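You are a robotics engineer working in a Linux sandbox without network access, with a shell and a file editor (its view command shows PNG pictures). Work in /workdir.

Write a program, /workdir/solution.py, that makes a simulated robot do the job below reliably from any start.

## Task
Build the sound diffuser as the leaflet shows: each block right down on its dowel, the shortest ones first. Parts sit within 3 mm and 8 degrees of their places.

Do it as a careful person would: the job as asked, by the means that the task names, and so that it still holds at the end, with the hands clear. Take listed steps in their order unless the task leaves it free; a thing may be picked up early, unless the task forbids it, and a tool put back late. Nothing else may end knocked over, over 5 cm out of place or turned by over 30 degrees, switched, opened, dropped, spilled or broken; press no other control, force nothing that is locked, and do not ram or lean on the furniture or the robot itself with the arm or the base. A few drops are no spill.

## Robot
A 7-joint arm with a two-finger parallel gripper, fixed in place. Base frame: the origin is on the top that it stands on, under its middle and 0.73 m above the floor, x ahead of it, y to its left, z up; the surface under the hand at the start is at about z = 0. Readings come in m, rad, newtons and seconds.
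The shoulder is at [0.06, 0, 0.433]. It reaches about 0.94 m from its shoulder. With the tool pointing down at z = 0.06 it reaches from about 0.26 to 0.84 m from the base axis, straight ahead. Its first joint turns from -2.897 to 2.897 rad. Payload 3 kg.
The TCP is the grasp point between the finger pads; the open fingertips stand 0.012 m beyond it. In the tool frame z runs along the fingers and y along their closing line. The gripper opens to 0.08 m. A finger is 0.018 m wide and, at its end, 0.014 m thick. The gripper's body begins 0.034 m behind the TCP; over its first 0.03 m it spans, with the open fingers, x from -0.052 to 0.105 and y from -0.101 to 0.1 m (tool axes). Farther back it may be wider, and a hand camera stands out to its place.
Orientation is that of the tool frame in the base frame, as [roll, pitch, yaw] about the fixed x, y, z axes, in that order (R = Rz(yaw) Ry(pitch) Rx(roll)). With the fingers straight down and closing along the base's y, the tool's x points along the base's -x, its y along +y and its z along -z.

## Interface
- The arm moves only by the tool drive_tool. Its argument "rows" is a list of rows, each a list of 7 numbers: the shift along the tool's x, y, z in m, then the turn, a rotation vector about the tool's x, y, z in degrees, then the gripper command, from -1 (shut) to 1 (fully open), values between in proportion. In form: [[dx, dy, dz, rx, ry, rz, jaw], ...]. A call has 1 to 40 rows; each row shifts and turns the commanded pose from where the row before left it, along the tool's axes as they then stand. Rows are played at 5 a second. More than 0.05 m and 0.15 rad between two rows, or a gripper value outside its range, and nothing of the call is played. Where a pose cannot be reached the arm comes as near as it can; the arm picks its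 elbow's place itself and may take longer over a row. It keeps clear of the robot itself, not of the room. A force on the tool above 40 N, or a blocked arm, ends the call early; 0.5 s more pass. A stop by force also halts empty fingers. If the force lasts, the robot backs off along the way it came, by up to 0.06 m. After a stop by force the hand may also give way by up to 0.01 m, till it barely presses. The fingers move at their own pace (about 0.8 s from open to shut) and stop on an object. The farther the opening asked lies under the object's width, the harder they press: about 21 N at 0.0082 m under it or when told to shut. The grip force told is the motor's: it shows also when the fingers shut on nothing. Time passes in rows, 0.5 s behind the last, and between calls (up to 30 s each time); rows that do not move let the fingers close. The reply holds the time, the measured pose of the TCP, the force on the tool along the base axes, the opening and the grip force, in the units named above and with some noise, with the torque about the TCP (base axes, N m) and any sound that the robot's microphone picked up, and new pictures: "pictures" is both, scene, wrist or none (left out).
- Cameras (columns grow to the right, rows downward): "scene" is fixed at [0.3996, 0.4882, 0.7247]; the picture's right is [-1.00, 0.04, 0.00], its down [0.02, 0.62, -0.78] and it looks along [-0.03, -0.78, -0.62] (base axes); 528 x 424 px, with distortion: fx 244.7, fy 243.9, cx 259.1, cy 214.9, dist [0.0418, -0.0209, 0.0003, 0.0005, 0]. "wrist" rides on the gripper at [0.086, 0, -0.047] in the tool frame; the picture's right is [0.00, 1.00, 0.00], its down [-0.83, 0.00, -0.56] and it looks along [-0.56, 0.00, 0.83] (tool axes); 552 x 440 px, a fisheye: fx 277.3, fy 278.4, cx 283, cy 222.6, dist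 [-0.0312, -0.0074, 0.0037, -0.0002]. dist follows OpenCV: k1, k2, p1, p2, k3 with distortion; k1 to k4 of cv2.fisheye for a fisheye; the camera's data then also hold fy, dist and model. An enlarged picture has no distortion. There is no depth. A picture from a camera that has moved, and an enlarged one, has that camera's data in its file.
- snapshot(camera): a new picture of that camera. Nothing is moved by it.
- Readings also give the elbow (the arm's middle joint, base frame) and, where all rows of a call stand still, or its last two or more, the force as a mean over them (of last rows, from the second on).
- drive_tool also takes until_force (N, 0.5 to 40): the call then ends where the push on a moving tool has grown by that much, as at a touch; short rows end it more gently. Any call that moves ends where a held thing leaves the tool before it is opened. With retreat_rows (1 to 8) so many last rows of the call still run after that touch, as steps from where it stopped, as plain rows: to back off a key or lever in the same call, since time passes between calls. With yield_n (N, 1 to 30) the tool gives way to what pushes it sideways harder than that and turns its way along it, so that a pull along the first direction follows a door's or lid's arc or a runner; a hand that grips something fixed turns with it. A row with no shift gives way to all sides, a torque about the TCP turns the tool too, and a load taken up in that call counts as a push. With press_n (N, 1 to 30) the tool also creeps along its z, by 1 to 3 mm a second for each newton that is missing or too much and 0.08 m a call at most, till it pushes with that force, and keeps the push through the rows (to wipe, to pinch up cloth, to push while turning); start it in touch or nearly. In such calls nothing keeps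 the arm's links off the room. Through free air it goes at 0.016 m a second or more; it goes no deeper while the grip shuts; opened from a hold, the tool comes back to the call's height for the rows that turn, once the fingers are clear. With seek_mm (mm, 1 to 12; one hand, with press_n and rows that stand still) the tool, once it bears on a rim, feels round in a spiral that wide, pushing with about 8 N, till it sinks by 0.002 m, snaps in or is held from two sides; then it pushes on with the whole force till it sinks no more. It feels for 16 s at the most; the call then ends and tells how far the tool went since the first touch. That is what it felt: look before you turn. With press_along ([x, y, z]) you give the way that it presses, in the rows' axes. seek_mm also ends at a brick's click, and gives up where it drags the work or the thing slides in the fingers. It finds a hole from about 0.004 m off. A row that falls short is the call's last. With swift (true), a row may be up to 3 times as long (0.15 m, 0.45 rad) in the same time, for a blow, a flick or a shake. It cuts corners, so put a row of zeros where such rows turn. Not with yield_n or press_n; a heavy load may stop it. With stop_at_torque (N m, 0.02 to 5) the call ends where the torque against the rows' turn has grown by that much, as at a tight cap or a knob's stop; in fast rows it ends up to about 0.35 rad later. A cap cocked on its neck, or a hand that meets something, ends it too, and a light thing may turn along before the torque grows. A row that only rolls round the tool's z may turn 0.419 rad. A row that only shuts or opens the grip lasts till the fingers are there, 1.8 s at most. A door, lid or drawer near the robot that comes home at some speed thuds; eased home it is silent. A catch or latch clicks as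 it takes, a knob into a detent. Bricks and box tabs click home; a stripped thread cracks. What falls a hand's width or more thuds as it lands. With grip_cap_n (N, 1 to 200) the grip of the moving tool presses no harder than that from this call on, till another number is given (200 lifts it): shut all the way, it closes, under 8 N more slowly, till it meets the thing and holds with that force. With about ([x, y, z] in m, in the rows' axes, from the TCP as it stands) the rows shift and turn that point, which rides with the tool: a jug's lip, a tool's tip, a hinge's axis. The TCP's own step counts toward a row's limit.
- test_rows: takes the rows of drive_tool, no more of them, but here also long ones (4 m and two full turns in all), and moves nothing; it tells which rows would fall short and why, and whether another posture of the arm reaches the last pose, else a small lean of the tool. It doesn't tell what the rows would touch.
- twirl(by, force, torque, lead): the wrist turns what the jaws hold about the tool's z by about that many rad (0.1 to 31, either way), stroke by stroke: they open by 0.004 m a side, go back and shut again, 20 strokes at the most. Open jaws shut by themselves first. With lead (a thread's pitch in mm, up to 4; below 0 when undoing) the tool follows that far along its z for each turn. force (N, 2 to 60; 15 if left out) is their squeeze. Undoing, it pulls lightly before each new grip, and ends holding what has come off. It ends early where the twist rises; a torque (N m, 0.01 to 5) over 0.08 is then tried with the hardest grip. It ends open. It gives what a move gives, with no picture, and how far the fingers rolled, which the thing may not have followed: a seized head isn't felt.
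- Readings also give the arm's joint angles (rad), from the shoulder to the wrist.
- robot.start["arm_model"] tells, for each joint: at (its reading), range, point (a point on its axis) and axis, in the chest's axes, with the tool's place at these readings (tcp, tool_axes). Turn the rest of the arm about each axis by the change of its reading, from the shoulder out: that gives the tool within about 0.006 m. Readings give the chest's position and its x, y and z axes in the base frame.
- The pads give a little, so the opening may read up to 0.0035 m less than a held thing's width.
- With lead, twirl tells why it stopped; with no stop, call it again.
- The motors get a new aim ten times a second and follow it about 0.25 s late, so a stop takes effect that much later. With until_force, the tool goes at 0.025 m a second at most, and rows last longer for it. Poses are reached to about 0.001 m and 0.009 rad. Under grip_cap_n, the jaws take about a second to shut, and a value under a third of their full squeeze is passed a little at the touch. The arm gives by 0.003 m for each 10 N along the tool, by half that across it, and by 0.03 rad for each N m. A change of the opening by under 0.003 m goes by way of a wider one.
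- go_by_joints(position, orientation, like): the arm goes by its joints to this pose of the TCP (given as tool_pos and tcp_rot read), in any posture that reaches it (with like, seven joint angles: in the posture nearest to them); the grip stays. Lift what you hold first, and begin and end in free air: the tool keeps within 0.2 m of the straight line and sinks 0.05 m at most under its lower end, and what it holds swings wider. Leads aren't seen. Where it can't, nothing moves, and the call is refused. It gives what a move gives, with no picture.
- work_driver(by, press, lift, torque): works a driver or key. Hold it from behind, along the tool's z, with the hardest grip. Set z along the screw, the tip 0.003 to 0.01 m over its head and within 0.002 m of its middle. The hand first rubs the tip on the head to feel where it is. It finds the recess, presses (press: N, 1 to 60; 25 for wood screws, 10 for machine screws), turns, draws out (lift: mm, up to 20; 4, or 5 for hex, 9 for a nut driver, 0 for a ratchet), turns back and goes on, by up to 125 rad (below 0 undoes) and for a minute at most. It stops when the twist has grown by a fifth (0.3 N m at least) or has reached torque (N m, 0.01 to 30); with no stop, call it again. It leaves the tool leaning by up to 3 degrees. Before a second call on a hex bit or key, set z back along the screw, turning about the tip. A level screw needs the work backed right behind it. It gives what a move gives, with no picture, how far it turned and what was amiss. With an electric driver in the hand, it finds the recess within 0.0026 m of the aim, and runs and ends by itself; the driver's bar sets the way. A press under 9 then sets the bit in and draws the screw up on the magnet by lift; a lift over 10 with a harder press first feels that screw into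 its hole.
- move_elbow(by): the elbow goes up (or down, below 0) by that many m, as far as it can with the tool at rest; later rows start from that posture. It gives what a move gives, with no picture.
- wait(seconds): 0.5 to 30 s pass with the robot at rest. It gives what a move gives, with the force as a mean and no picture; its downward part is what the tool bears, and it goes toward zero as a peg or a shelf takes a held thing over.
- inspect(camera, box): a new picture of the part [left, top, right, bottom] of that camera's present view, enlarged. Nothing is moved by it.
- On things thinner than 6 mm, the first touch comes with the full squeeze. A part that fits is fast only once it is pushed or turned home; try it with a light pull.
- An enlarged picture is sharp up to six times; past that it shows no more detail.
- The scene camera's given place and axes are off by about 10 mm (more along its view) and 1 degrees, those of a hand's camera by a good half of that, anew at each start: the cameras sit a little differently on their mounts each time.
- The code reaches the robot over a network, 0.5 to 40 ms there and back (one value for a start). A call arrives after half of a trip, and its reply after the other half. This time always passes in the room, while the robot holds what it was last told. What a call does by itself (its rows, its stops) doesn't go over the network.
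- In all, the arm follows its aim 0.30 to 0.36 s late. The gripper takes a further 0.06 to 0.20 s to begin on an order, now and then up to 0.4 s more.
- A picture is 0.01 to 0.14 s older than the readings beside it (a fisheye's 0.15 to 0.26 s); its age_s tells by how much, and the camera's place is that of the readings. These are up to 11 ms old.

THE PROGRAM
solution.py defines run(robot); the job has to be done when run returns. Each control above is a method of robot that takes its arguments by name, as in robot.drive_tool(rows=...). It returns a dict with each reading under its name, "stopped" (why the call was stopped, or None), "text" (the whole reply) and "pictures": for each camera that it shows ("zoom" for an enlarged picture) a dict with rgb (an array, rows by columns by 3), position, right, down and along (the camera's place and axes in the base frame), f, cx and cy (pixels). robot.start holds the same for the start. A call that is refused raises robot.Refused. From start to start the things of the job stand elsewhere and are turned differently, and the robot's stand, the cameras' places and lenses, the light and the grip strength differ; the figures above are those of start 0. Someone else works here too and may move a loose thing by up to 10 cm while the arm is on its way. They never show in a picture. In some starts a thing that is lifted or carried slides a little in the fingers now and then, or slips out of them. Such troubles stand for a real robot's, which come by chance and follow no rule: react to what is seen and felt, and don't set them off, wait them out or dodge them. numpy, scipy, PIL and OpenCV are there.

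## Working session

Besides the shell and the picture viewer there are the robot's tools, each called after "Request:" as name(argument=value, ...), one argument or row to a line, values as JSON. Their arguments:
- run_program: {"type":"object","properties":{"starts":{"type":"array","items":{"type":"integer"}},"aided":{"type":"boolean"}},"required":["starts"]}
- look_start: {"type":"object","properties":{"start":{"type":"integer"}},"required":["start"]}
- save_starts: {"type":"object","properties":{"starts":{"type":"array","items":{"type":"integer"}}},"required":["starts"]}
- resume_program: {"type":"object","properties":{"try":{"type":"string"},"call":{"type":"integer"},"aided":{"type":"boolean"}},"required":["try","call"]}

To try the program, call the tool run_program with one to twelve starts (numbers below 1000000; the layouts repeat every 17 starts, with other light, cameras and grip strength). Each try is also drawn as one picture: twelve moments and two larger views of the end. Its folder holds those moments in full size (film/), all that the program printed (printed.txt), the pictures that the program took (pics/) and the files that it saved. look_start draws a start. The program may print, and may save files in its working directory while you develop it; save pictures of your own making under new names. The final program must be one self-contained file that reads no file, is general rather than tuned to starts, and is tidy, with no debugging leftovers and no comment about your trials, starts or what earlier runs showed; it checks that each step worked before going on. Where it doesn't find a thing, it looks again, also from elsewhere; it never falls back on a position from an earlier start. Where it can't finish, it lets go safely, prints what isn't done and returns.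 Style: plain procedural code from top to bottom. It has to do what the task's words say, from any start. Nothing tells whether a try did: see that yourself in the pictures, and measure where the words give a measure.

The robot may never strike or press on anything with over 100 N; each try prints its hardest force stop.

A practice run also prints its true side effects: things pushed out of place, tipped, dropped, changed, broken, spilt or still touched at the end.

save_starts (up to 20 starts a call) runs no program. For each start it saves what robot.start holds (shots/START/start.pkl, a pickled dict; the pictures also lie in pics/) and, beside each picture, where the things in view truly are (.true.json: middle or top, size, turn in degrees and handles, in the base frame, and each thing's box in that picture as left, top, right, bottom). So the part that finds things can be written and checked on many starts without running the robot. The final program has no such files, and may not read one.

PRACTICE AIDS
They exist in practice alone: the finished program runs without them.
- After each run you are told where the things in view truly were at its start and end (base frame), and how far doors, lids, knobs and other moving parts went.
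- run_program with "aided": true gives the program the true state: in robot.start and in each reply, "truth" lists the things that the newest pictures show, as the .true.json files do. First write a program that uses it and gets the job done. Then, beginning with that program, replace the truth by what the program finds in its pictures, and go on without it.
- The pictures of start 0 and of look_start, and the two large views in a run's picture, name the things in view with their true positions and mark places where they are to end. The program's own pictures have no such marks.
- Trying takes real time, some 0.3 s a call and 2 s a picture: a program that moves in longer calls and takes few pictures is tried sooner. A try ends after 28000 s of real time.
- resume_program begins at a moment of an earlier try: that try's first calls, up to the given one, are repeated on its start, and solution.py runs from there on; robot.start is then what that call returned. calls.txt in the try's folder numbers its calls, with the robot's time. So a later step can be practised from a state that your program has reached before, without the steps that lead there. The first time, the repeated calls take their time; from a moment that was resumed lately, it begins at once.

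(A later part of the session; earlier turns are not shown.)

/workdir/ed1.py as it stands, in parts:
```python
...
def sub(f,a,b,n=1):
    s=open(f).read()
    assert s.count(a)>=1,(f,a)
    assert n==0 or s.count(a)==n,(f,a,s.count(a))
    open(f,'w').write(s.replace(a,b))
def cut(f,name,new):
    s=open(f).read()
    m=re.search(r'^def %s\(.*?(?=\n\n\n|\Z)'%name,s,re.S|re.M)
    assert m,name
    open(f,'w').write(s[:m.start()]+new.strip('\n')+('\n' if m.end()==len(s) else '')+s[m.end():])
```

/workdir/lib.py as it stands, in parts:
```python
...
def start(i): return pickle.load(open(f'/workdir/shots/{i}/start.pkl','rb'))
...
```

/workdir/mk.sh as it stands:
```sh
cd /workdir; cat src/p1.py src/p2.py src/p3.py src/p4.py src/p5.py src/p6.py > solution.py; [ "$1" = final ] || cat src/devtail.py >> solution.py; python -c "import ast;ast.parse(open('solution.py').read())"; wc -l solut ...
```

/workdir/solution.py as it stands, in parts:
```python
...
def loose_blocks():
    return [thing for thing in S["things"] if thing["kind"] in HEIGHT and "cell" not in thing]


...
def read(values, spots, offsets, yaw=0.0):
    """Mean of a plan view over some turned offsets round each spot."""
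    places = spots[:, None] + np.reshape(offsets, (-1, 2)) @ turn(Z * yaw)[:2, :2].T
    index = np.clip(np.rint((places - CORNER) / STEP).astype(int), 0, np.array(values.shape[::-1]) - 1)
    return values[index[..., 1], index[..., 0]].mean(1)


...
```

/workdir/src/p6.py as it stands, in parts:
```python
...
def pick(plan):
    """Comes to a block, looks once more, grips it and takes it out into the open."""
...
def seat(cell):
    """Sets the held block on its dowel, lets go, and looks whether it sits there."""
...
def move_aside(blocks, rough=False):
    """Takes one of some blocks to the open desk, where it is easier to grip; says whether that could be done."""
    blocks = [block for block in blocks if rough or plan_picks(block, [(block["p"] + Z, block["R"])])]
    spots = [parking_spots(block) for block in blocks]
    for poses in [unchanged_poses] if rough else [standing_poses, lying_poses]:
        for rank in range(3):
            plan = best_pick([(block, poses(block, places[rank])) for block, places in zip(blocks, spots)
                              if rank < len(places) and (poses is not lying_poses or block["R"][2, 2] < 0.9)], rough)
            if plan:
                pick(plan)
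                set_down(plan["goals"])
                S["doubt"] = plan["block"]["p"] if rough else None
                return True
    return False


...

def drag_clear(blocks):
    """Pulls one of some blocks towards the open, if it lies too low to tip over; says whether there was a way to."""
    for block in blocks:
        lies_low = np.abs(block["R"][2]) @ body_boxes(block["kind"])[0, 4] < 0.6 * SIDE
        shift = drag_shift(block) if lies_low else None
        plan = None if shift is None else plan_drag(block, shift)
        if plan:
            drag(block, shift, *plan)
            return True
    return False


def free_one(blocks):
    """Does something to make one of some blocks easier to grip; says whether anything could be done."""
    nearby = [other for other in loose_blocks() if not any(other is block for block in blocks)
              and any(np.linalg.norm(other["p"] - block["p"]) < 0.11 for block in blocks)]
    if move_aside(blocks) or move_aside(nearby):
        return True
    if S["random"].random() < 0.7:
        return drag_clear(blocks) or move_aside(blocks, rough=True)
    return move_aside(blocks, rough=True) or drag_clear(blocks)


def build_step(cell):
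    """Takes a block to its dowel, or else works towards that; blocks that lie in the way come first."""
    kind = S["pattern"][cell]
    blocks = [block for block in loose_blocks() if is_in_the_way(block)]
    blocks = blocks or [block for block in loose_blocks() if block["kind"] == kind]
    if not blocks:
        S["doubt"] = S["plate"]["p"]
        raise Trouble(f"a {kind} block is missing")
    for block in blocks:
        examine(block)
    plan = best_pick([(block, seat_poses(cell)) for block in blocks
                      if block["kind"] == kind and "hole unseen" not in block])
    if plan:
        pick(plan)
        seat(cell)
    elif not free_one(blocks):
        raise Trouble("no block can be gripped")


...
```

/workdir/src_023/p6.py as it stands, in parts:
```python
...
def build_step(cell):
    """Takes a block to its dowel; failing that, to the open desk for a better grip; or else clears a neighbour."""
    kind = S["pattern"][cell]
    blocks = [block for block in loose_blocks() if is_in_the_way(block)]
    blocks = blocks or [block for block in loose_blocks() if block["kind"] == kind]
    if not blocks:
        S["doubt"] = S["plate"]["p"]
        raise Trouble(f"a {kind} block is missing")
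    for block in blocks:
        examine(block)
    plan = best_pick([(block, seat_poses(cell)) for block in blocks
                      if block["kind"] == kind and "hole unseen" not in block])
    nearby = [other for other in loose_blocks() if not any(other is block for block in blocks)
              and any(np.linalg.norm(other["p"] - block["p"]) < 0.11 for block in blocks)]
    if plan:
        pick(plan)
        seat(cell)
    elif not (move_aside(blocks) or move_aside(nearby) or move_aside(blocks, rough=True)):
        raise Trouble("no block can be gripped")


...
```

```bash
cd /workdir && cp -r src src_drag && cat > e2.py <<'EOF'
exec(open('ed1.py').read())
def drop(f,name):
    s=open(f).read()
    m=re.search(r'^def %s\(.*?\n\n\n'%name,s,re.S|re.M)
    assert m,name
    open(f,'w').write(s[:m.start()]+s[m.end():])
for n in ('drag','drag_clear','free_one'): drop('src/p6.py',n)
for n in ('drag_shift','plan_drag'): drop('src/p5.py',n)
sub('src/p6.py','''    if plan:
        pick(plan)
        seat(cell)
    elif not free_one(blocks):
''','''    nearby = [other for other in loose_blocks() if not any(other is block for block in blocks)
              and any(np.linalg.norm(other["p"] - block["p"]) < 0.11 for block in blocks)]
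    if plan:
        pick(plan)
        seat(cell)
    elif not (move_aside(blocks) or move_aside(nearby) or move_aside(blocks, rough=True)):
''')
sub('src/p6.py','"""Takes a block to its dowel, or else works towards that; blocks that lie in the way come first."""','"""Takes a block to its dowel; failing that, to the open desk for a better grip; or else clears a neighbour."""')
s=open('src/devtail.py').read()
s=re.sub(r"_wrap\('drag'.*\n","",s); open('src/devtail.py','w').write(s)
EOF
python e2.py && sh mk.sh && grep -n drag solution.py; echo '{"cap":3500,"setbacks":20,"aim":0.0}' > cfg.json
```

```text
2120 solution.py
```

Request:
run_program(
  starts=[124,125,126,127,128,129,130,131,132,133,134,135],
)

```text
start 124: the program ran to its end; ended at 1050 s after 636 calls; force stops 0; side effects: none; picture: runs/030_start124/film.png
truly, at the start (base frame, m): cream diffuser block middle [0.322, 0.075, 0.024], turned -132.0 degrees; cream diffuser block middle [0.272, 0.024, 0.024], turned -136.0 degrees; cream diffuser block middle [0.221, -0.027, 0.024], turned -138.0 degrees; teal diffuser block middle [0.371, 0.027, 0.037], turned -139.0 degrees; teal diffuser block middle [0.322, -0.014, 0.037], turned 6.0 degrees; teal diffuser block middle [0.269, -0.075, 0.037], turned -133.0 degrees; teal diffuser block middle [0.419, -0.021, 0.037], turned -137.0 degrees; orange diffuser block middle [-0.1, -0.348, 0.049], turned -138.0 degrees; orange diffuser block middle [-0.049, -0.297, 0.049], turned -132.0 degrees; orange diffuser block middle [0.001, -0.246, 0.049], turned -140.0 degrees; orange diffuser block middle [-0.052, -0.396, 0.049], turned -137.0 degrees; brown diffuser block middle [-0.001, -0.345, 0.062], turned -134.0 degrees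; brown diffuser block middle [0.05, -0.294, 0.062], turned -137.0 degrees; brown diffuser block middle [-0.004, -0.444, 0.062], turned -137.0 degrees; brown diffuser block middle [0.047, -0.393, 0.062], turned -137.0 degrees; sliding door middle [0.325, -0.368, 0.311], slid to 0.97 (shut 0.0, open 0.97)
truly, at the end (base frame, m): cream diffuser block middle [0.401, 0.259, 0.033], turned -136.0 degrees; cream diffuser block middle [0.288, 0.316, 0.033], turned -45.0 degrees; cream diffuser block middle [0.288, 0.26, 0.033], turned 135.0 degrees; teal diffuser block middle [0.373, 0.231, 0.046], turned -135.0 degrees; teal diffuser block middle [0.316, 0.231, 0.046], turned 45.0 degrees; teal diffuser block middle [0.231, 0.259, 0.046], turned -46.0 degrees; teal diffuser block middle [0.345, 0.316, 0.046], turned -45.0 degrees; orange diffuser block middle [0.373, 0.287, 0.058], turned -45.0 degrees; orange diffuser block middle [0.316, 0.288, 0.058], turned 45.0 degrees; orange diffuser block middle [0.26, 0.288, 0.058], turned -45.0 degrees; orange diffuser block middle [0.315, 0.174, 0.058], turned 45.0 degrees; brown diffuser block middle [0.344, 0.202, 0.071], turned 45.0 degrees; brown diffuser block middle [0.259, 0.231, 0.071], turned 44.0 degrees; brown diffuser block middle [0.317, 0.344, 0.071], turned -135.0 degrees; brown diffuser block middle [0.345, 0.259, 0.071], turned -46.0 degrees; diffuser back plate middle [0.316, 0.259, 0.017], turned -45.0 degrees
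truly, parts that move: sliding door slides from 0 (shut) to 970 (open) mm: 970 at the start, 970 to 970 on the way, 970 at the end
END #636 t=1050 built 15 cpu 82

start 125: the program ran to its end; ended at 987 s after 591 calls; force stops 0; side effects: none; picture: runs/030_start125/film.png
truly, at the start (base frame, m): cream diffuser block middle [0.339, 0.084, 0.024], turned -145.0 degrees; cream diffuser block middle [0.272, 0.024, 0.024], turned -136.0 degrees; cream diffuser block middle [0.221, -0.027, 0.024], turned -138.0 degrees; teal diffuser block middle [0.371, 0.027, 0.037], turned -139.0 degrees; teal diffuser block middle [0.32, -0.024, 0.037], turned -130.0 degrees; teal diffuser block middle [0.269, -0.075, 0.037], turned -133.0 degrees; teal diffuser block middle [0.419, -0.021, 0.037], turned -137.0 degrees; orange diffuser block middle [-0.1, -0.348, 0.049], turned -138.0 degrees; orange diffuser block middle [-0.049, -0.297, 0.049], turned -132.0 degrees; orange diffuser block middle [0.001, -0.246, 0.049], turned -140.0 degrees; orange diffuser block middle [-0.052, -0.396, 0.049], turned -137.0 degrees; brown diffuser block middle [-0.001, -0.345, 0.062], turned -134.0 degrees; brown diffuser block middle [0.05, -0.294, 0.062], turned -137.0 degrees; brown diffuser block middle [-0.004, -0.444, 0.062], turned -137.0 degrees; brown diffuser block middle [0.047, -0.393, 0.062], turned -137.0 degrees; sliding door middle [0.325, -0.368, 0.311], slid to 0.97 (shut 0.0, open 0.97)
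truly, at the end (base frame, m): cream diffuser block middle [0.402, 0.261, 0.033], turned -134.0 degrees; cream diffuser block middle [0.289, 0.316, 0.033], turned -44.0 degrees; cream diffuser block middle [0.29, 0.259, 0.033], turned 136.0 degrees; teal diffuser block middle [0.375, 0.233, 0.046], turned -134.0 degrees; teal diffuser block middle [0.319, 0.232, 0.046], turned -133.0 degrees; teal diffuser block middle [0.233, 0.258, 0.046], turned -44.0 degrees; teal diffuser block middle [0.345, 0.317, 0.046], turned -44.0 degrees; orange diffuser block middle [0.374, 0.289, 0.058], turned -44.0 degrees; orange diffuser block middle [0.317, 0.288, 0.058], turned 46.0 degrees; orange diffuser block middle [0.26, 0.287, 0.058], turned -44.0 degrees; orange diffuser block middle [0.319, 0.175, 0.058], turned 46.0 degrees; brown diffuser block middle [0.348, 0.204, 0.071], turned 46.0 degrees; brown diffuser block middle [0.262, 0.231, 0.071], turned -44.0 degrees; brown diffuser block middle [0.316, 0.345, 0.071], turned 46.0 degrees; brown diffuser block middle [0.346, 0.26, 0.071], turned -44.0 degrees; diffuser back plate middle [0.318, 0.26, 0.017], turned -44.0 degrees
truly, parts that move: sliding door slides from 0 (shut) to 970 (open) mm: 970 at the start, 970 to 970 on the way, 970 at the end; iron heat dial turns from 0 (shut) to 270 (open) degrees: 0 at the start, 0 to 0 on the way, 0 at the end
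END #591 t=987 built 15 cpu 77

start 126: the program ran to its end; ended at 996 s after 602 calls; force stops 0; side effects: none; picture: runs/030_start126/film.png
truly, at the start (base frame, m): cream diffuser block middle [0.322, 0.075, 0.024], turned -132.0 degrees; cream diffuser block middle [0.272, 0.024, 0.024], turned -136.0 degrees; cream diffuser block middle [0.221, -0.027, 0.024], turned -138.0 degrees; teal diffuser block middle [0.371, 0.027, 0.037], turned -139.0 degrees; teal diffuser block middle [0.32, -0.024, 0.037], turned -130.0 degrees; teal diffuser block middle [0.269, -0.075, 0.037], turned -133.0 degrees; teal diffuser block middle [0.419, -0.021, 0.037], turned -137.0 degrees; orange diffuser block middle [-0.049, -0.297, 0.049], turned -132.0 degrees; orange diffuser block middle [0.001, -0.246, 0.049], turned -140.0 degrees; orange diffuser block middle [-0.052, -0.396, 0.049], turned -137.0 degrees; brown diffuser block middle [-0.001, -0.345, 0.062], turned -134.0 degrees; brown diffuser block middle [0.05, -0.294, 0.062], turned -137.0 degrees; brown diffuser block middle [-0.059, -0.472, 0.062], turned -27.0 degrees; brown diffuser block middle [0.047, -0.393, 0.062], turned -137.0 degrees; sliding door middle [0.325, -0.368, 0.311], slid to 0.97 (shut 0.0, open 0.97); diffuser back plate middle [0.159, -0.185, 0.026], turned -135.0 degrees
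truly, at the end (base frame, m): cream diffuser block middle [0.397, 0.255, 0.033], turned -133.0 degrees; cream diffuser block middle [0.283, 0.308, 0.033], turned -43.0 degrees; cream diffuser block middle [0.284, 0.252, 0.033], turned 137.0 degrees; teal diffuser block middle [0.37, 0.226, 0.046], turned -133.0 degrees; teal diffuser block middle [0.314, 0.225, 0.046], turned -133.0 degrees; teal diffuser block middle [0.228, 0.251, 0.046], turned -43.0 degrees; teal diffuser block middle [0.339, 0.31, 0.046], turned -44.0 degrees; orange diffuser block middle [0.368, 0.283, 0.058], turned 47.0 degrees; orange diffuser block middle [0.255, 0.28, 0.058], turned 46.0 degrees; orange diffuser block middle [0.315, 0.168, 0.058], turned -44.0 degrees; orange diffuser block middle [0.312, 0.281, 0.058], turned 46.0 degrees; brown diffuser block middle [0.342, 0.197, 0.071], turned 46.0 degrees; brown diffuser block middle [0.257, 0.223, 0.071], turned -43.0 degrees; brown diffuser block middle [0.31, 0.338, 0.071], turned 137.0 degrees; brown diffuser block middle [0.341, 0.254, 0.071], turned -45.0 degrees; diffuser back plate middle [0.313, 0.253, 0.017], turned -44.0 degrees
truly, parts that move: sliding door slides from 0 (shut) to 970 (open) mm: 970 at the start, 970 to 970 on the way, 970 at the end
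END #602 t=996 built 15 cpu 75

start 127: the program ran to its end; ended at 1342 s after 858 calls; force stops 0; side effects: none; picture: runs/030_start127/film.png
truly, at the start (base frame, m): cream diffuser block middle [0.322, 0.075, 0.024], turned -132.0 degrees; cream diffuser block middle [0.272, 0.024, 0.024], turned -136.0 degrees; cream diffuser block middle [0.221, -0.027, 0.024], turned -138.0 degrees; teal diffuser block middle [0.371, 0.027, 0.037], turned -139.0 degrees; teal diffuser block middle [0.339, -0.024, 0.037], turned 21.0 degrees; teal diffuser block middle [0.269, -0.075, 0.037], turned -133.0 degrees; teal diffuser block middle [0.429, 0.003, 0.037], turned 113.0 degrees; orange diffuser block middle [-0.049, -0.297, 0.049], turned -132.0 degrees; orange diffuser block middle [0.001, -0.246, 0.049], turned -140.0 degrees; orange diffuser block middle [-0.052, -0.396, 0.049], turned -137.0 degrees; brown diffuser block middle [-0.001, -0.345, 0.062], turned -134.0 degrees; brown diffuser block middle [0.05, -0.294, 0.062], turned -137.0 degrees; brown diffuser block middle [-0.004, -0.444, 0.062], turned -137.0 degrees; brown diffuser block middle [0.047, -0.393, 0.062], turned -137.0 degrees; diffuser leaflet middle [0.46, -0.118, 0.148], turned -135.0 degrees; sliding door middle [0.325, -0.368, 0.311], slid to 0.97 (shut 0.0, open 0.97)
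truly, at the end (base frame, m): cream diffuser block middle [0.395, 0.255, 0.033], turned -135.0 degrees; cream diffuser block middle [0.282, 0.311, 0.033], turned -44.0 degrees; cream diffuser block middle [0.282, 0.255, 0.033], turned 136.0 degrees; teal diffuser block middle [0.367, 0.227, 0.046], turned -135.0 degrees; teal diffuser block middle [0.31, 0.227, 0.046], turned 135.0 degrees; teal diffuser block middle [0.226, 0.254, 0.046], turned -45.0 degrees; teal diffuser block middle [0.338, 0.312, 0.046], turned 135.0 degrees; orange diffuser block middle [0.367, 0.283, 0.058], turned 45.0 degrees; orange diffuser block middle [0.31, 0.283, 0.058], turned 45.0 degrees; orange diffuser block middle [0.254, 0.282, 0.058], turned -44.0 degrees; orange diffuser block middle [0.311, 0.17, 0.058], turned -45.0 degrees; brown diffuser block middle [0.338, 0.255, 0.071], turned 45.0 degrees; brown diffuser block middle [0.339, 0.199, 0.071], turned -135.0 degrees; brown diffuser block middle [0.31, 0.339, 0.071], turned 45.0 degrees; brown diffuser block middle [0.254, 0.226, 0.071], turned -134.0 degrees; diffuser back plate middle [0.31, 0.255, 0.017], turned -45.0 degrees
truly, parts that move: sliding door slides from 0 (shut) to 970 (open) mm: 970 at the start, 970 to 970 on the way, 970 at the end
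END #858 t=1342 built 15 cpu 117

start 128: the program ran to its end; ended at 976 s after 590 calls; force stops 0; side effects: none; picture: runs/030_start128/film.png
truly, at the start (base frame, m): cream diffuser block middle [0.322, 0.075, 0.024], turned -132.0 degrees; cream diffuser block middle [0.272, 0.024, 0.024], turned -136.0 degrees; cream diffuser block middle [0.221, -0.027, 0.024], turned -138.0 degrees; teal diffuser block middle [0.371, 0.027, 0.037], turned -139.0 degrees; teal diffuser block middle [0.32, -0.024, 0.037], turned -130.0 degrees; teal diffuser block middle [0.269, -0.075, 0.037], turned -133.0 degrees; teal diffuser block middle [0.419, -0.021, 0.037], turned -137.0 degrees; orange diffuser block middle [-0.049, -0.297, 0.049], turned -132.0 degrees; orange diffuser block middle [0.001, -0.246, 0.049], turned -140.0 degrees; orange diffuser block middle [-0.052, -0.396, 0.049], turned -137.0 degrees; brown diffuser block middle [-0.001, -0.345, 0.062], turned -134.0 degrees; brown diffuser block middle [0.05, -0.294, 0.062], turned -137.0 degrees; brown diffuser block middle [-0.004, -0.444, 0.062], turned -137.0 degrees; brown diffuser block middle [0.047, -0.393, 0.062], turned -137.0 degrees; sliding door middle [0.325, -0.368, 0.311], slid to 0.97 (shut 0.0, open 0.97); diffuser back plate middle [0.159, -0.185, 0.026], turned -135.0 degrees
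truly, at the end (base frame, m): cream diffuser block middle [0.398, 0.251, 0.033], turned -135.0 degrees; cream diffuser block middle [0.284, 0.306, 0.033], turned -44.0 degrees; cream diffuser block middle [0.285, 0.25, 0.033], turned 136.0 degrees; teal diffuser block middle [0.37, 0.222, 0.046], turned -135.0 degrees; teal diffuser block middle [0.313, 0.221, 0.046], turned -135.0 degrees; teal diffuser block middle [0.228, 0.248, 0.046], turned -45.0 degrees; teal diffuser block middle [0.341, 0.307, 0.046], turned -45.0 degrees; orange diffuser block middle [0.369, 0.279, 0.058], turned 45.0 degrees; orange diffuser block middle [0.313, 0.278, 0.058], turned 46.0 degrees; orange diffuser block middle [0.256, 0.277, 0.058], turned -44.0 degrees; orange diffuser block middle [0.314, 0.165, 0.058], turned -45.0 degrees; brown diffuser block middle [0.342, 0.193, 0.071], turned 45.0 degrees; brown diffuser block middle [0.256, 0.221, 0.071], turned 45.0 degrees; brown diffuser block middle [0.312, 0.334, 0.071], turned 46.0 degrees; brown diffuser block middle [0.341, 0.25, 0.071], turned -44.0 degrees; diffuser back plate middle [0.313, 0.25, 0.017], turned -44.0 degrees
truly, parts that move: sliding door slides from 0 (shut) to 970 (open) mm: 970 at the start, 970 to 970 on the way, 970 at the end
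END #590 t=976 built 15 cpu 72

start 129: the program ran to its end; ended at 977 s after 585 calls; force stops 0; side effects: none; picture: runs/030_start129/film.png
truly, at the start (base frame, m): cream diffuser block middle [0.322, 0.075, 0.024], turned -132.0 degrees; cream diffuser block middle [0.272, 0.024, 0.024], turned -136.0 degrees; cream diffuser block middle [0.221, -0.027, 0.024], turned -138.0 degrees; teal diffuser block middle [0.371, 0.027, 0.037], turned -139.0 degrees; teal diffuser block middle [0.32, -0.024, 0.037], turned -130.0 degrees; teal diffuser block middle [0.269, -0.075, 0.037], turned -133.0 degrees; teal diffuser block middle [0.419, -0.021, 0.037], turned -137.0 degrees; orange diffuser block middle [-0.1, -0.348, 0.049], turned -138.0 degrees; orange diffuser block middle [-0.049, -0.297, 0.049], turned -132.0 degrees; orange diffuser block middle [0.001, -0.246, 0.049], turned -140.0 degrees; orange diffuser block middle [-0.052, -0.396, 0.049], turned -137.0 degrees; brown diffuser block middle [-0.001, -0.345, 0.062], turned -134.0 degrees; brown diffuser block middle [0.05, -0.294, 0.062], turned -137.0 degrees; brown diffuser block middle [-0.004, -0.444, 0.062], turned -137.0 degrees; brown diffuser block middle [0.047, -0.393, 0.062], turned -137.0 degrees; sliding door middle [0.325, -0.368, 0.311], slid to 0.97 (shut 0.0, open 0.97)
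truly, at the end (base frame, m): cream diffuser block middle [0.393, 0.254, 0.033], turned -135.0 degrees; cream diffuser block middle [0.279, 0.309, 0.033], turned -45.0 degrees; cream diffuser block middle [0.28, 0.253, 0.033], turned 136.0 degrees; teal diffuser block middle [0.365, 0.226, 0.046], turned -135.0 degrees; teal diffuser block middle [0.308, 0.225, 0.046], turned -134.0 degrees; teal diffuser block middle [0.223, 0.253, 0.046], turned -45.0 degrees; teal diffuser block middle [0.336, 0.31, 0.046], turned -45.0 degrees; orange diffuser block middle [0.364, 0.282, 0.058], turned 45.0 degrees; orange diffuser block middle [0.308, 0.282, 0.058], turned 45.0 degrees; orange diffuser block middle [0.252, 0.281, 0.058], turned -45.0 degrees; orange diffuser block middle [0.309, 0.169, 0.058], turned -45.0 degrees; brown diffuser block middle [0.337, 0.197, 0.071], turned 45.0 degrees; brown diffuser block middle [0.252, 0.225, 0.071], turned -44.0 degrees; brown diffuser block middle [0.308, 0.338, 0.071], turned 45.0 degrees; brown diffuser block middle [0.337, 0.254, 0.071], turned -45.0 degrees; diffuser back plate middle [0.308, 0.253, 0.017], turned -45.0 degrees
truly, parts that move: sliding door slides from 0 (shut) to 970 (open) mm: 970 at the start, 970 to 970 on the way, 970 at the end
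END #585 t=977 built 15 cpu 74

start 130: the program ran to its end; ended at 986 s after 601 calls; force stops 0; side effects: none; picture: runs/030_start130/film.png
truly, at the start (base frame, m): cream diffuser block middle [0.322, 0.075, 0.024], turned -132.0 degrees; cream diffuser block middle [0.272, 0.024, 0.024], turned -136.0 degrees; cream diffuser block middle [0.221, -0.027, 0.024], turned -138.0 degrees; teal diffuser block middle [0.371, 0.027, 0.037], turned -139.0 degrees; teal diffuser block middle [0.32, -0.024, 0.037], turned -130.0 degrees; teal diffuser block middle [0.269, -0.075, 0.037], turned -133.0 degrees; teal diffuser block middle [0.419, -0.021, 0.037], turned -137.0 degrees; orange diffuser block middle [-0.1, -0.348, 0.049], turned -138.0 degrees; orange diffuser block middle [-0.049, -0.297, 0.049], turned -132.0 degrees; orange diffuser block middle [0.001, -0.246, 0.049], turned -140.0 degrees; orange diffuser block middle [-0.052, -0.396, 0.049], turned -137.0 degrees; brown diffuser block middle [-0.001, -0.345, 0.062], turned -134.0 degrees; brown diffuser block middle [0.05, -0.294, 0.062], turned -137.0 degrees; brown diffuser block middle [-0.004, -0.444, 0.062], turned -137.0 degrees; brown diffuser block middle [0.047, -0.393, 0.062], turned -137.0 degrees; sliding door middle [0.325, -0.368, 0.311], slid to 0.97 (shut 0.0, open 0.97)
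truly, at the end (base frame, m): cream diffuser block middle [0.395, 0.252, 0.033], turned -46.0 degrees; cream diffuser block middle [0.282, 0.309, 0.033], turned -45.0 degrees; cream diffuser block middle [0.281, 0.252, 0.033], turned 134.0 degrees; teal diffuser block middle [0.367, 0.224, 0.046], turned -135.0 degrees; teal diffuser block middle [0.31, 0.224, 0.046], turned -135.0 degrees; teal diffuser block middle [0.226, 0.253, 0.046], turned -45.0 degrees; teal diffuser block middle [0.339, 0.309, 0.046], turned -45.0 degrees; orange diffuser block middle [0.367, 0.281, 0.058], turned 44.0 degrees; orange diffuser block middle [0.31, 0.281, 0.058], turned 45.0 degrees; orange diffuser block middle [0.253, 0.281, 0.058], turned -45.0 degrees; orange diffuser block middle [0.31, 0.168, 0.058], turned -45.0 degrees; brown diffuser block middle [0.338, 0.196, 0.071], turned 45.0 degrees; brown diffuser block middle [0.254, 0.224, 0.071], turned 45.0 degrees; brown diffuser block middle [0.31, 0.338, 0.071], turned 45.0 degrees; brown diffuser block middle [0.338, 0.253, 0.071], turned -45.0 degrees; diffuser back plate middle [0.31, 0.252, 0.017], turned -45.0 degrees
truly, parts that move: sliding door slides from 0 (shut) to 970 (open) mm: 970 at the start, 970 to 970 on the way, 970 at the end
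END #601 t=986 built 15 cpu 79

start 131: the program ran to its end; ended at 1225 s after 743 calls; force stops 0; side effects: none; picture: runs/030_start131/film.png
truly, at the start (base frame, m): cream diffuser block middle [0.322, 0.075, 0.024], turned -132.0 degrees; cream diffuser block middle [0.272, 0.024, 0.024], turned -136.0 degrees; cream diffuser block middle [0.221, -0.027, 0.024], turned -138.0 degrees; teal diffuser block middle [0.371, 0.027, 0.037], turned -139.0 degrees; teal diffuser block middle [0.32, -0.024, 0.037], turned -130.0 degrees; teal diffuser block middle [0.269, -0.075, 0.037], turned -133.0 degrees; teal diffuser block middle [0.419, -0.021, 0.037], turned -137.0 degrees; orange diffuser block middle [-0.049, -0.297, 0.049], turned -132.0 degrees; orange diffuser block middle [0.001, -0.246, 0.049], turned -140.0 degrees; orange diffuser block middle [-0.052, -0.396, 0.049], turned -137.0 degrees; brown diffuser block middle [-0.001, -0.345, 0.062], turned -134.0 degrees; brown diffuser block middle [0.05, -0.294, 0.062], turned -137.0 degrees; brown diffuser block middle [-0.004, -0.444, 0.062], turned -137.0 degrees; brown diffuser block middle [0.047, -0.393, 0.062], turned -137.0 degrees; diffuser leaflet middle [0.46, -0.118, 0.148], turned -135.0 degrees; sliding door middle [0.325, -0.368, 0.311], slid to 0.97 (shut 0.0, open 0.97)
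truly, at the end (base frame, m): cream diffuser block middle [0.393, 0.252, 0.033], turned -135.0 degrees; cream diffuser block middle [0.28, 0.309, 0.033], turned -46.0 degrees; cream diffuser block middle [0.28, 0.252, 0.033], turned 135.0 degrees; teal diffuser block middle [0.364, 0.224, 0.046], turned -135.0 degrees; teal diffuser block middle [0.307, 0.224, 0.046], turned -135.0 degrees; teal diffuser block middle [0.223, 0.253, 0.046], turned -45.0 degrees; teal diffuser block middle [0.337, 0.309, 0.046], turned -45.0 degrees; orange diffuser block middle [0.365, 0.281, 0.058], turned 44.0 degrees; orange diffuser block middle [0.308, 0.281, 0.058], turned 134.0 degrees; orange diffuser block middle [0.251, 0.281, 0.058], turned 134.0 degrees; orange diffuser block middle [0.307, 0.168, 0.058], turned -45.0 degrees; brown diffuser block middle [0.336, 0.253, 0.071], turned 44.0 degrees; brown diffuser block middle [0.336, 0.196, 0.071], turned 45.0 degrees; brown diffuser block middle [0.308, 0.337, 0.071], turned 45.0 degrees; brown diffuser block middle [0.251, 0.225, 0.071], turned -45.0 degrees; diffuser back plate middle [0.308, 0.253, 0.017], turned -45.0 degrees
truly, parts that move: sliding door slides from 0 (shut) to 970 (open) mm: 970 at the start, 970 to 970 on the way, 970 at the end
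END #743 t=1225 built 15 cpu 97

start 132: the program ran to its end; ended at 1172 s after 685 calls; force stops 0; side effects: none; picture: runs/030_start132/film.png
truly, at the start (base frame, m): cream diffuser block middle [0.322, 0.075, 0.024], turned -132.0 degrees; cream diffuser block middle [0.272, 0.024, 0.024], turned -136.0 degrees; cream diffuser block middle [0.221, -0.027, 0.024], turned -138.0 degrees; teal diffuser block middle [0.371, 0.027, 0.037], turned -139.0 degrees; teal diffuser block middle [0.32, -0.024, 0.037], turned -130.0 degrees; teal diffuser block middle [0.269, -0.075, 0.037], turned -133.0 degrees; teal diffuser block middle [0.419, -0.021, 0.037], turned -137.0 degrees; orange diffuser block middle [-0.1, -0.348, 0.049], turned -138.0 degrees; orange diffuser block middle [-0.049, -0.297, 0.049], turned -132.0 degrees; orange diffuser block middle [0.001, -0.246, 0.049], turned -140.0 degrees; orange diffuser block middle [-0.052, -0.396, 0.049], turned -137.0 degrees; brown diffuser block middle [-0.001, -0.345, 0.062], turned -134.0 degrees; brown diffuser block middle [0.05, -0.294, 0.062], turned -137.0 degrees; brown diffuser block middle [-0.004, -0.444, 0.062], turned -137.0 degrees; brown diffuser block middle [0.047, -0.393, 0.062], turned -137.0 degrees; sliding door middle [0.325, -0.368, 0.311], slid to 0.97 (shut 0.0, open 0.97)
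truly, at the end (base frame, m): cream diffuser block middle [0.396, 0.253, 0.033], turned -134.0 degrees; cream diffuser block middle [0.283, 0.309, 0.033], turned -44.0 degrees; cream diffuser block middle [0.283, 0.252, 0.033], turned -135.0 degrees; teal diffuser block middle [0.339, 0.309, 0.046], turned -45.0 degrees; teal diffuser block middle [0.368, 0.225, 0.046], turned -45.0 degrees; teal diffuser block middle [0.311, 0.224, 0.046], turned -45.0 degrees; teal diffuser block middle [0.226, 0.252, 0.046], turned 46.0 degrees; orange diffuser block middle [0.367, 0.281, 0.058], turned 45.0 degrees; orange diffuser block middle [0.311, 0.281, 0.058], turned 45.0 degrees; orange diffuser block middle [0.254, 0.281, 0.058], turned -45.0 degrees; orange diffuser block middle [0.311, 0.168, 0.058], turned -44.0 degrees; brown diffuser block middle [0.339, 0.196, 0.071], turned 45.0 degrees; brown diffuser block middle [0.255, 0.224, 0.071], turned -44.0 degrees; brown diffuser block middle [0.31, 0.337, 0.071], turned 45.0 degrees; brown diffuser block middle [0.339, 0.253, 0.071], turned 45.0 degrees; diffuser back plate middle [0.311, 0.252, 0.017], turned -45.0 degrees
truly, parts that move: sliding door slides from 0 (shut) to 970 (open) mm: 970 at the start, 970 to 970 on the way, 970 at the end
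END #685 t=1172 built 15 cpu 98

start 133: the program ran to its end; ended at 1012 s after 621 calls; force stops 0; side effects: none; picture: runs/030_start133/film.png
truly, at the start (base frame, m): cream diffuser block middle [0.322, 0.075, 0.024], turned -132.0 degrees; cream diffuser block middle [0.272, 0.024, 0.024], turned -136.0 degrees; cream diffuser block middle [0.221, -0.027, 0.024], turned -138.0 degrees; teal diffuser block middle [0.371, 0.027, 0.037], turned -139.0 degrees; teal diffuser block middle [0.32, -0.024, 0.037], turned -130.0 degrees; teal diffuser block middle [0.269, -0.075, 0.037], turned -133.0 degrees; teal diffuser block middle [0.419, -0.021, 0.037], turned -137.0 degrees; orange diffuser block middle [-0.1, -0.348, 0.049], turned -138.0 degrees; orange diffuser block middle [-0.049, -0.297, 0.049], turned -132.0 degrees; orange diffuser block middle [0.001, -0.246, 0.049], turned -140.0 degrees; orange diffuser block middle [-0.052, -0.396, 0.049], turned -137.0 degrees; brown diffuser block middle [-0.001, -0.345, 0.062], turned -134.0 degrees; brown diffuser block middle [0.05, -0.294, 0.062], turned -137.0 degrees; brown diffuser block middle [-0.004, -0.444, 0.062], turned -137.0 degrees; brown diffuser block middle [0.047, -0.393, 0.062], turned -137.0 degrees; sliding door middle [0.325, -0.368, 0.311], slid to 0.97 (shut 0.0, open 0.97)
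truly, at the end (base frame, m): cream diffuser block middle [0.396, 0.251, 0.033], turned -45.0 degrees; cream diffuser block middle [0.283, 0.307, 0.033], turned -44.0 degrees; cream diffuser block middle [0.283, 0.251, 0.033], turned 135.0 degrees; teal diffuser block middle [0.368, 0.223, 0.046], turned -135.0 degrees; teal diffuser block middle [0.311, 0.223, 0.046], turned -135.0 degrees; teal diffuser block middle [0.226, 0.25, 0.046], turned -45.0 degrees; teal diffuser block middle [0.34, 0.307, 0.046], turned -45.0 degrees; orange diffuser block middle [0.368, 0.279, 0.058], turned 46.0 degrees; orange diffuser block middle [0.311, 0.279, 0.058], turned 45.0 degrees; orange diffuser block middle [0.255, 0.278, 0.058], turned -45.0 degrees; orange diffuser block middle [0.312, 0.166, 0.058], turned -45.0 degrees; brown diffuser block middle [0.34, 0.194, 0.071], turned 45.0 degrees; brown diffuser block middle [0.255, 0.222, 0.071], turned -44.0 degrees; brown diffuser block middle [0.311, 0.335, 0.071], turned 45.0 degrees; brown diffuser block middle [0.34, 0.251, 0.071], turned -44.0 degrees; diffuser back plate middle [0.311, 0.25, 0.017], turned -45.0 degrees
truly, parts that move: sliding door slides from 0 (shut) to 970 (open) mm: 970 at the start, 970 to 970 on the way, 970 at the end
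END #621 t=1012 built 15 cpu 81

start 134: the program ran to its end; ended at 1016 s after 617 calls; force stops 0; side effects: none; picture: runs/030_start134/film.png
truly, at the start (base frame, m): cream diffuser block middle [0.322, 0.075, 0.024], turned -132.0 degrees; cream diffuser block middle [0.272, 0.024, 0.024], turned -136.0 degrees; cream diffuser block middle [0.221, -0.027, 0.024], turned -138.0 degrees; teal diffuser block middle [0.371, 0.027, 0.037], turned -139.0 degrees; teal diffuser block middle [0.32, -0.024, 0.037], turned -130.0 degrees; teal diffuser block middle [0.269, -0.075, 0.037], turned -133.0 degrees; teal diffuser block middle [0.419, -0.021, 0.037], turned -137.0 degrees; orange diffuser block middle [-0.049, -0.297, 0.049], turned -132.0 degrees; orange diffuser block middle [0.001, -0.246, 0.049], turned -140.0 degrees; orange diffuser block middle [-0.052, -0.396, 0.049], turned -137.0 degrees; brown diffuser block middle [-0.001, -0.345, 0.062], turned -134.0 degrees; brown diffuser block middle [0.05, -0.294, 0.062], turned -137.0 degrees; brown diffuser block middle [-0.004, -0.444, 0.062], turned -137.0 degrees; brown diffuser block middle [0.047, -0.393, 0.062], turned -137.0 degrees; diffuser leaflet middle [0.46, -0.118, 0.148], turned -135.0 degrees; iron middle [0.792, 0.325, 0.166], turned -135.0 degrees
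truly, at the end (base frame, m): cream diffuser block middle [0.398, 0.255, 0.033], turned -135.0 degrees; cream diffuser block middle [0.285, 0.31, 0.033], turned -43.0 degrees; cream diffuser block middle [0.285, 0.254, 0.033], turned 136.0 degrees; teal diffuser block middle [0.37, 0.227, 0.046], turned -135.0 degrees; teal diffuser block middle [0.314, 0.226, 0.046], turned -134.0 degrees; teal diffuser block middle [0.229, 0.253, 0.046], turned -44.0 degrees; teal diffuser block middle [0.341, 0.311, 0.046], turned -44.0 degrees; orange diffuser block middle [0.369, 0.283, 0.058], turned 46.0 degrees; orange diffuser block middle [0.313, 0.282, 0.058], turned 46.0 degrees; orange diffuser block middle [0.257, 0.282, 0.058], turned -44.0 degrees; orange diffuser block middle [0.315, 0.169, 0.058], turned -135.0 degrees; brown diffuser block middle [0.343, 0.198, 0.071], turned 46.0 degrees; brown diffuser block middle [0.257, 0.225, 0.071], turned 46.0 degrees; brown diffuser block middle [0.312, 0.339, 0.071], turned -44.0 degrees; brown diffuser block middle [0.342, 0.254, 0.071], turned -44.0 degrees; diffuser back plate middle [0.313, 0.254, 0.017], turned -44.0 degrees
truly, parts that move: sliding door slides from 0 (shut) to 970 (open) mm: 970 at the start, 970 to 970 on the way, 970 at the end
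END #617 t=1016 built 15 cpu 77

start 135: the program ran to its end; ended at 1027 s after 632 calls; force stops 0; side effects: none; picture: runs/030_start135/film.png
truly, at the start (base frame, m): cream diffuser block middle [0.322, 0.075, 0.024], turned -132.0 degrees; cream diffuser block middle [0.272, 0.024, 0.024], turned -136.0 degrees; cream diffuser block middle [0.221, -0.027, 0.024], turned -138.0 degrees; teal diffuser block middle [0.371, 0.027, 0.037], turned -139.0 degrees; teal diffuser block middle [0.32, -0.024, 0.037], turned -130.0 degrees; teal diffuser block middle [0.269, -0.075, 0.037], turned -133.0 degrees; teal diffuser block middle [0.419, -0.021, 0.037], turned -137.0 degrees; orange diffuser block middle [-0.049, -0.297, 0.049], turned -132.0 degrees; orange diffuser block middle [0.001, -0.246, 0.049], turned -140.0 degrees; orange diffuser block middle [-0.052, -0.396, 0.049], turned -137.0 degrees; brown diffuser block middle [-0.001, -0.345, 0.062], turned -134.0 degrees; brown diffuser block middle [0.049, -0.294, 0.062], turned -137.0 degrees; brown diffuser block middle [-0.004, -0.444, 0.062], turned -137.0 degrees; brown diffuser block middle [0.047, -0.393, 0.062], turned -137.0 degrees; diffuser leaflet middle [0.46, -0.118, 0.148], turned -135.0 degrees; sliding door middle [0.324, -0.368, 0.311], slid to 0.97 (shut 0.0, open 0.97)
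truly, at the end (base frame, m): cream diffuser block middle [0.394, 0.251, 0.033], turned -135.0 degrees; cream diffuser block middle [0.282, 0.308, 0.033], turned -45.0 degrees; cream diffuser block middle [0.282, 0.251, 0.033], turned 135.0 degrees; teal diffuser block middle [0.367, 0.223, 0.046], turned -135.0 degrees; teal diffuser block middle [0.31, 0.223, 0.046], turned -135.0 degrees; teal diffuser block middle [0.225, 0.251, 0.046], turned -45.0 degrees; teal diffuser block middle [0.338, 0.308, 0.046], turned -45.0 degrees; orange diffuser block middle [0.366, 0.28, 0.058], turned 45.0 degrees; orange diffuser block middle [0.309, 0.28, 0.058], turned 45.0 degrees; orange diffuser block middle [0.253, 0.28, 0.058], turned -45.0 degrees; orange diffuser block middle [0.31, 0.167, 0.058], turned -45.0 degrees; brown diffuser block middle [0.338, 0.195, 0.071], turned 45.0 degrees; brown diffuser block middle [0.253, 0.223, 0.071], turned 45.0 degrees; brown diffuser block middle [0.31, 0.336, 0.071], turned 45.0 degrees; brown diffuser block middle [0.338, 0.252, 0.071], turned -45.0 degrees; diffuser back plate middle [0.31, 0.251, 0.017], turned -45.0 degrees
truly, parts that move: sliding door slides from 0 (shut) to 970 (open) mm: 970 at the start, 970 to 970 on the way, 970 at the end
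END #632 t=1027 built 15 cpu 78
```

```bash
cd /workdir; for d in runs/030_*; do echo "== $d"; grep -E "Setback|REFUSED|ROUGH|SEEK|PRESS|lowered False|TEXT|Done|Not done|STOCK" $d/dev.txt | cut -c1-170; done; cat verify.py | head -40; ls runs/030_start124
```

```text
== runs/030_start124
Setback: the cream part slipped out of the fingers.
  #111 TEXT t: 185.6
#121 t=203 STOCK 15 [('cream', [0.272, 0.023, 0.024], 'up 1.00 agrees 0.78', '')]
Setback: the teal part slipped out of the fingers.
#201 t=339 STOCK 15 [('teal', [0.419, -0.022, 0.036], 'up 1.00 agrees 0.64', '')]
Done: every block sits on its dowel.
== runs/030_start125
Setback: a block is no longer where it was.
#170 t=281 STOCK 15 [('teal', [0.456, 0.026, 0.036], 'up 1.00 agrees 0.68', '')]
Done: every block sits on its dowel.
== runs/030_start126
Setback: a block is no longer where it was.
#117 t=200 STOCK 15 [('cream', [0.332, 0.059, 0.024], 'up 1.00 agrees 0.76', '')]
  #510 PRESS z=0.1312 [-1.1, 0.3, 10.6] t=2.2 moved [ 1.2  0.5 -0.1]
  #512 SEEK z=0.1137 [-0.9, -6.6, 9.8] t=18.2 moved [ -0.8   0.6 -16.3]
Done: every block sits on its dowel.
== runs/030_start127
Setback: the leaflet's map was not found.
Setback: the leaflet's map was not found.
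Setback: the leaflet's map was not found.
Setback: the plate's dot is not where the leaflet has it.
Setback: the brown part slipped out of the fingers.
#581 t=888 STOCK 15 [('brown', [0.33, -0.087, 0.028], 'up -0.00 agrees 0.70', '')]
Setback: the brown part slipped out of the fingers.
Setback: the arm met something on its way.
#656 t=1014 STOCK 15 [('brown', [0.299, 0.012, 0.028], 'up 0.00 agrees 0.64', '')]
  lowered False above 55.1 entry 105 off [0.52 0.52]
Done: every block sits on its dowel.
== runs/030_start128
  #176 PRESS z=0.0658 [-3.3, -2.5, 9.4] t=2.3 moved [  0.2   0.3 -12.2]
  #293 PRESS z=0.0961 [-2.3, -2.3, 12.2] t=2.3 moved [ -0.2   0.2 -14.5]
Done: every block sits on its dowel.
== runs/030_start129
  #96 PRESS z=0.0625 [-1.9, -0.1, 8.9] t=2.3 moved [ 0.5  0.3 -0.1]
Done: every block sits on its dowel.
== runs/030_start130
Setback: a block is no longer where it was.
#94 t=161 STOCK 15 [('cream', [0.363, 0.112, 0.024], 'up 1.00 agrees 0.77', '')]
  lowered False above 30.3 entry 80 off [-0.21  0.17]
Done: every block sits on its dowel.
== runs/030_start131
Setback: the brown part slipped out of the fingers.
#464 t=756 STOCK 15 [('brown', [0.36, 0.148, 0.062], 'up 1.00 agrees 0.70', '')]
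Setback: the brown part slipped out of the fingers.
#519 t=852 STOCK 15 [('brown', [0.267, 0.034, 0.028], 'up 0.00 agrees 0.74', '')]
  #597 PRESS z=0.1210 [2.1, 0.7, 0.0] t=2.3 moved [  0.1   0.4 -11.2]
Setback: the brown part slipped out of the fingers.
#675 t=1102 STOCK 15 [('brown', [0.414, 0.064, 0.028], 'up -0.00 agrees 0.81', '')]
Done: every block sits on its dowel.
== runs/030_start132
Setback: a block is no longer where it was.
#56 t=96 STOCK 15 [('teal', [0.292, -0.136, 0.036], 'up 1.00 agrees 0.71', '')]
Setback: the teal part slipped out of the fingers.
#188 t=311 STOCK 15 [('teal', [0.472, 0.158, 0.019], 'up -0.00 agrees 0.86', '')]
Setback: the orange part slipped out of the fingers.
#497 t=843 STOCK 15 [('orange', [0.332, 0.061, 0.049], 'up 1.00 agrees 0.79', '')]
Done: every block sits on its dowel.
== runs/030_start133
Setback: a block is no longer where it was.
#241 t=383 STOCK 14 []
#250 t=402 STOCK 14 []
#259 t=418 STOCK 15 [('teal', [0.195, -0.118, 0.036], 'up 1.00 agrees 0.65', '')]
  #493 PRESS z=0.1297 [0.0, -0.4, 7.4] t=2.2 moved [ 0.3  0.1 -0.1]
  #495 SEEK z=0.1140 [4.3, 0.7, 6.8] t=18.2 moved [ -2.3  -1.1 -15.4]
Done: every block sits on its dowel.
== runs/030_start134
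Setback: the orange part slipped out of the fingers.
#404 t=654 STOCK 15 [('orange', [-0.095, -0.355, 0.028], 'up 0.00 agrees 0.89', '')]
Done: every block sits on its dowel.
== runs/030_start135
Setback: the plate part slipped out of the fingers.
#62 t=104 STOCK 15 [('plate', [0.159, -0.184, 0.027], 'up 1.00 agrees 0.76', '')]
Setback: the brown part slipped out of the fingers.
#513 t=828 STOCK 15 [('brown', [0.047, -0.394, 0.062], 'up 1.00 agrees 0.75', '')]
Done: every block sits on its dowel.
"""checks true end positions (pasted or from run folder text) against the pattern"""
import sys,os
print(os.listdir(sys.argv[1]))
calls.txt
dev.txt
film
film.png
log.pkl
pics
printed.txt
solution.py
```

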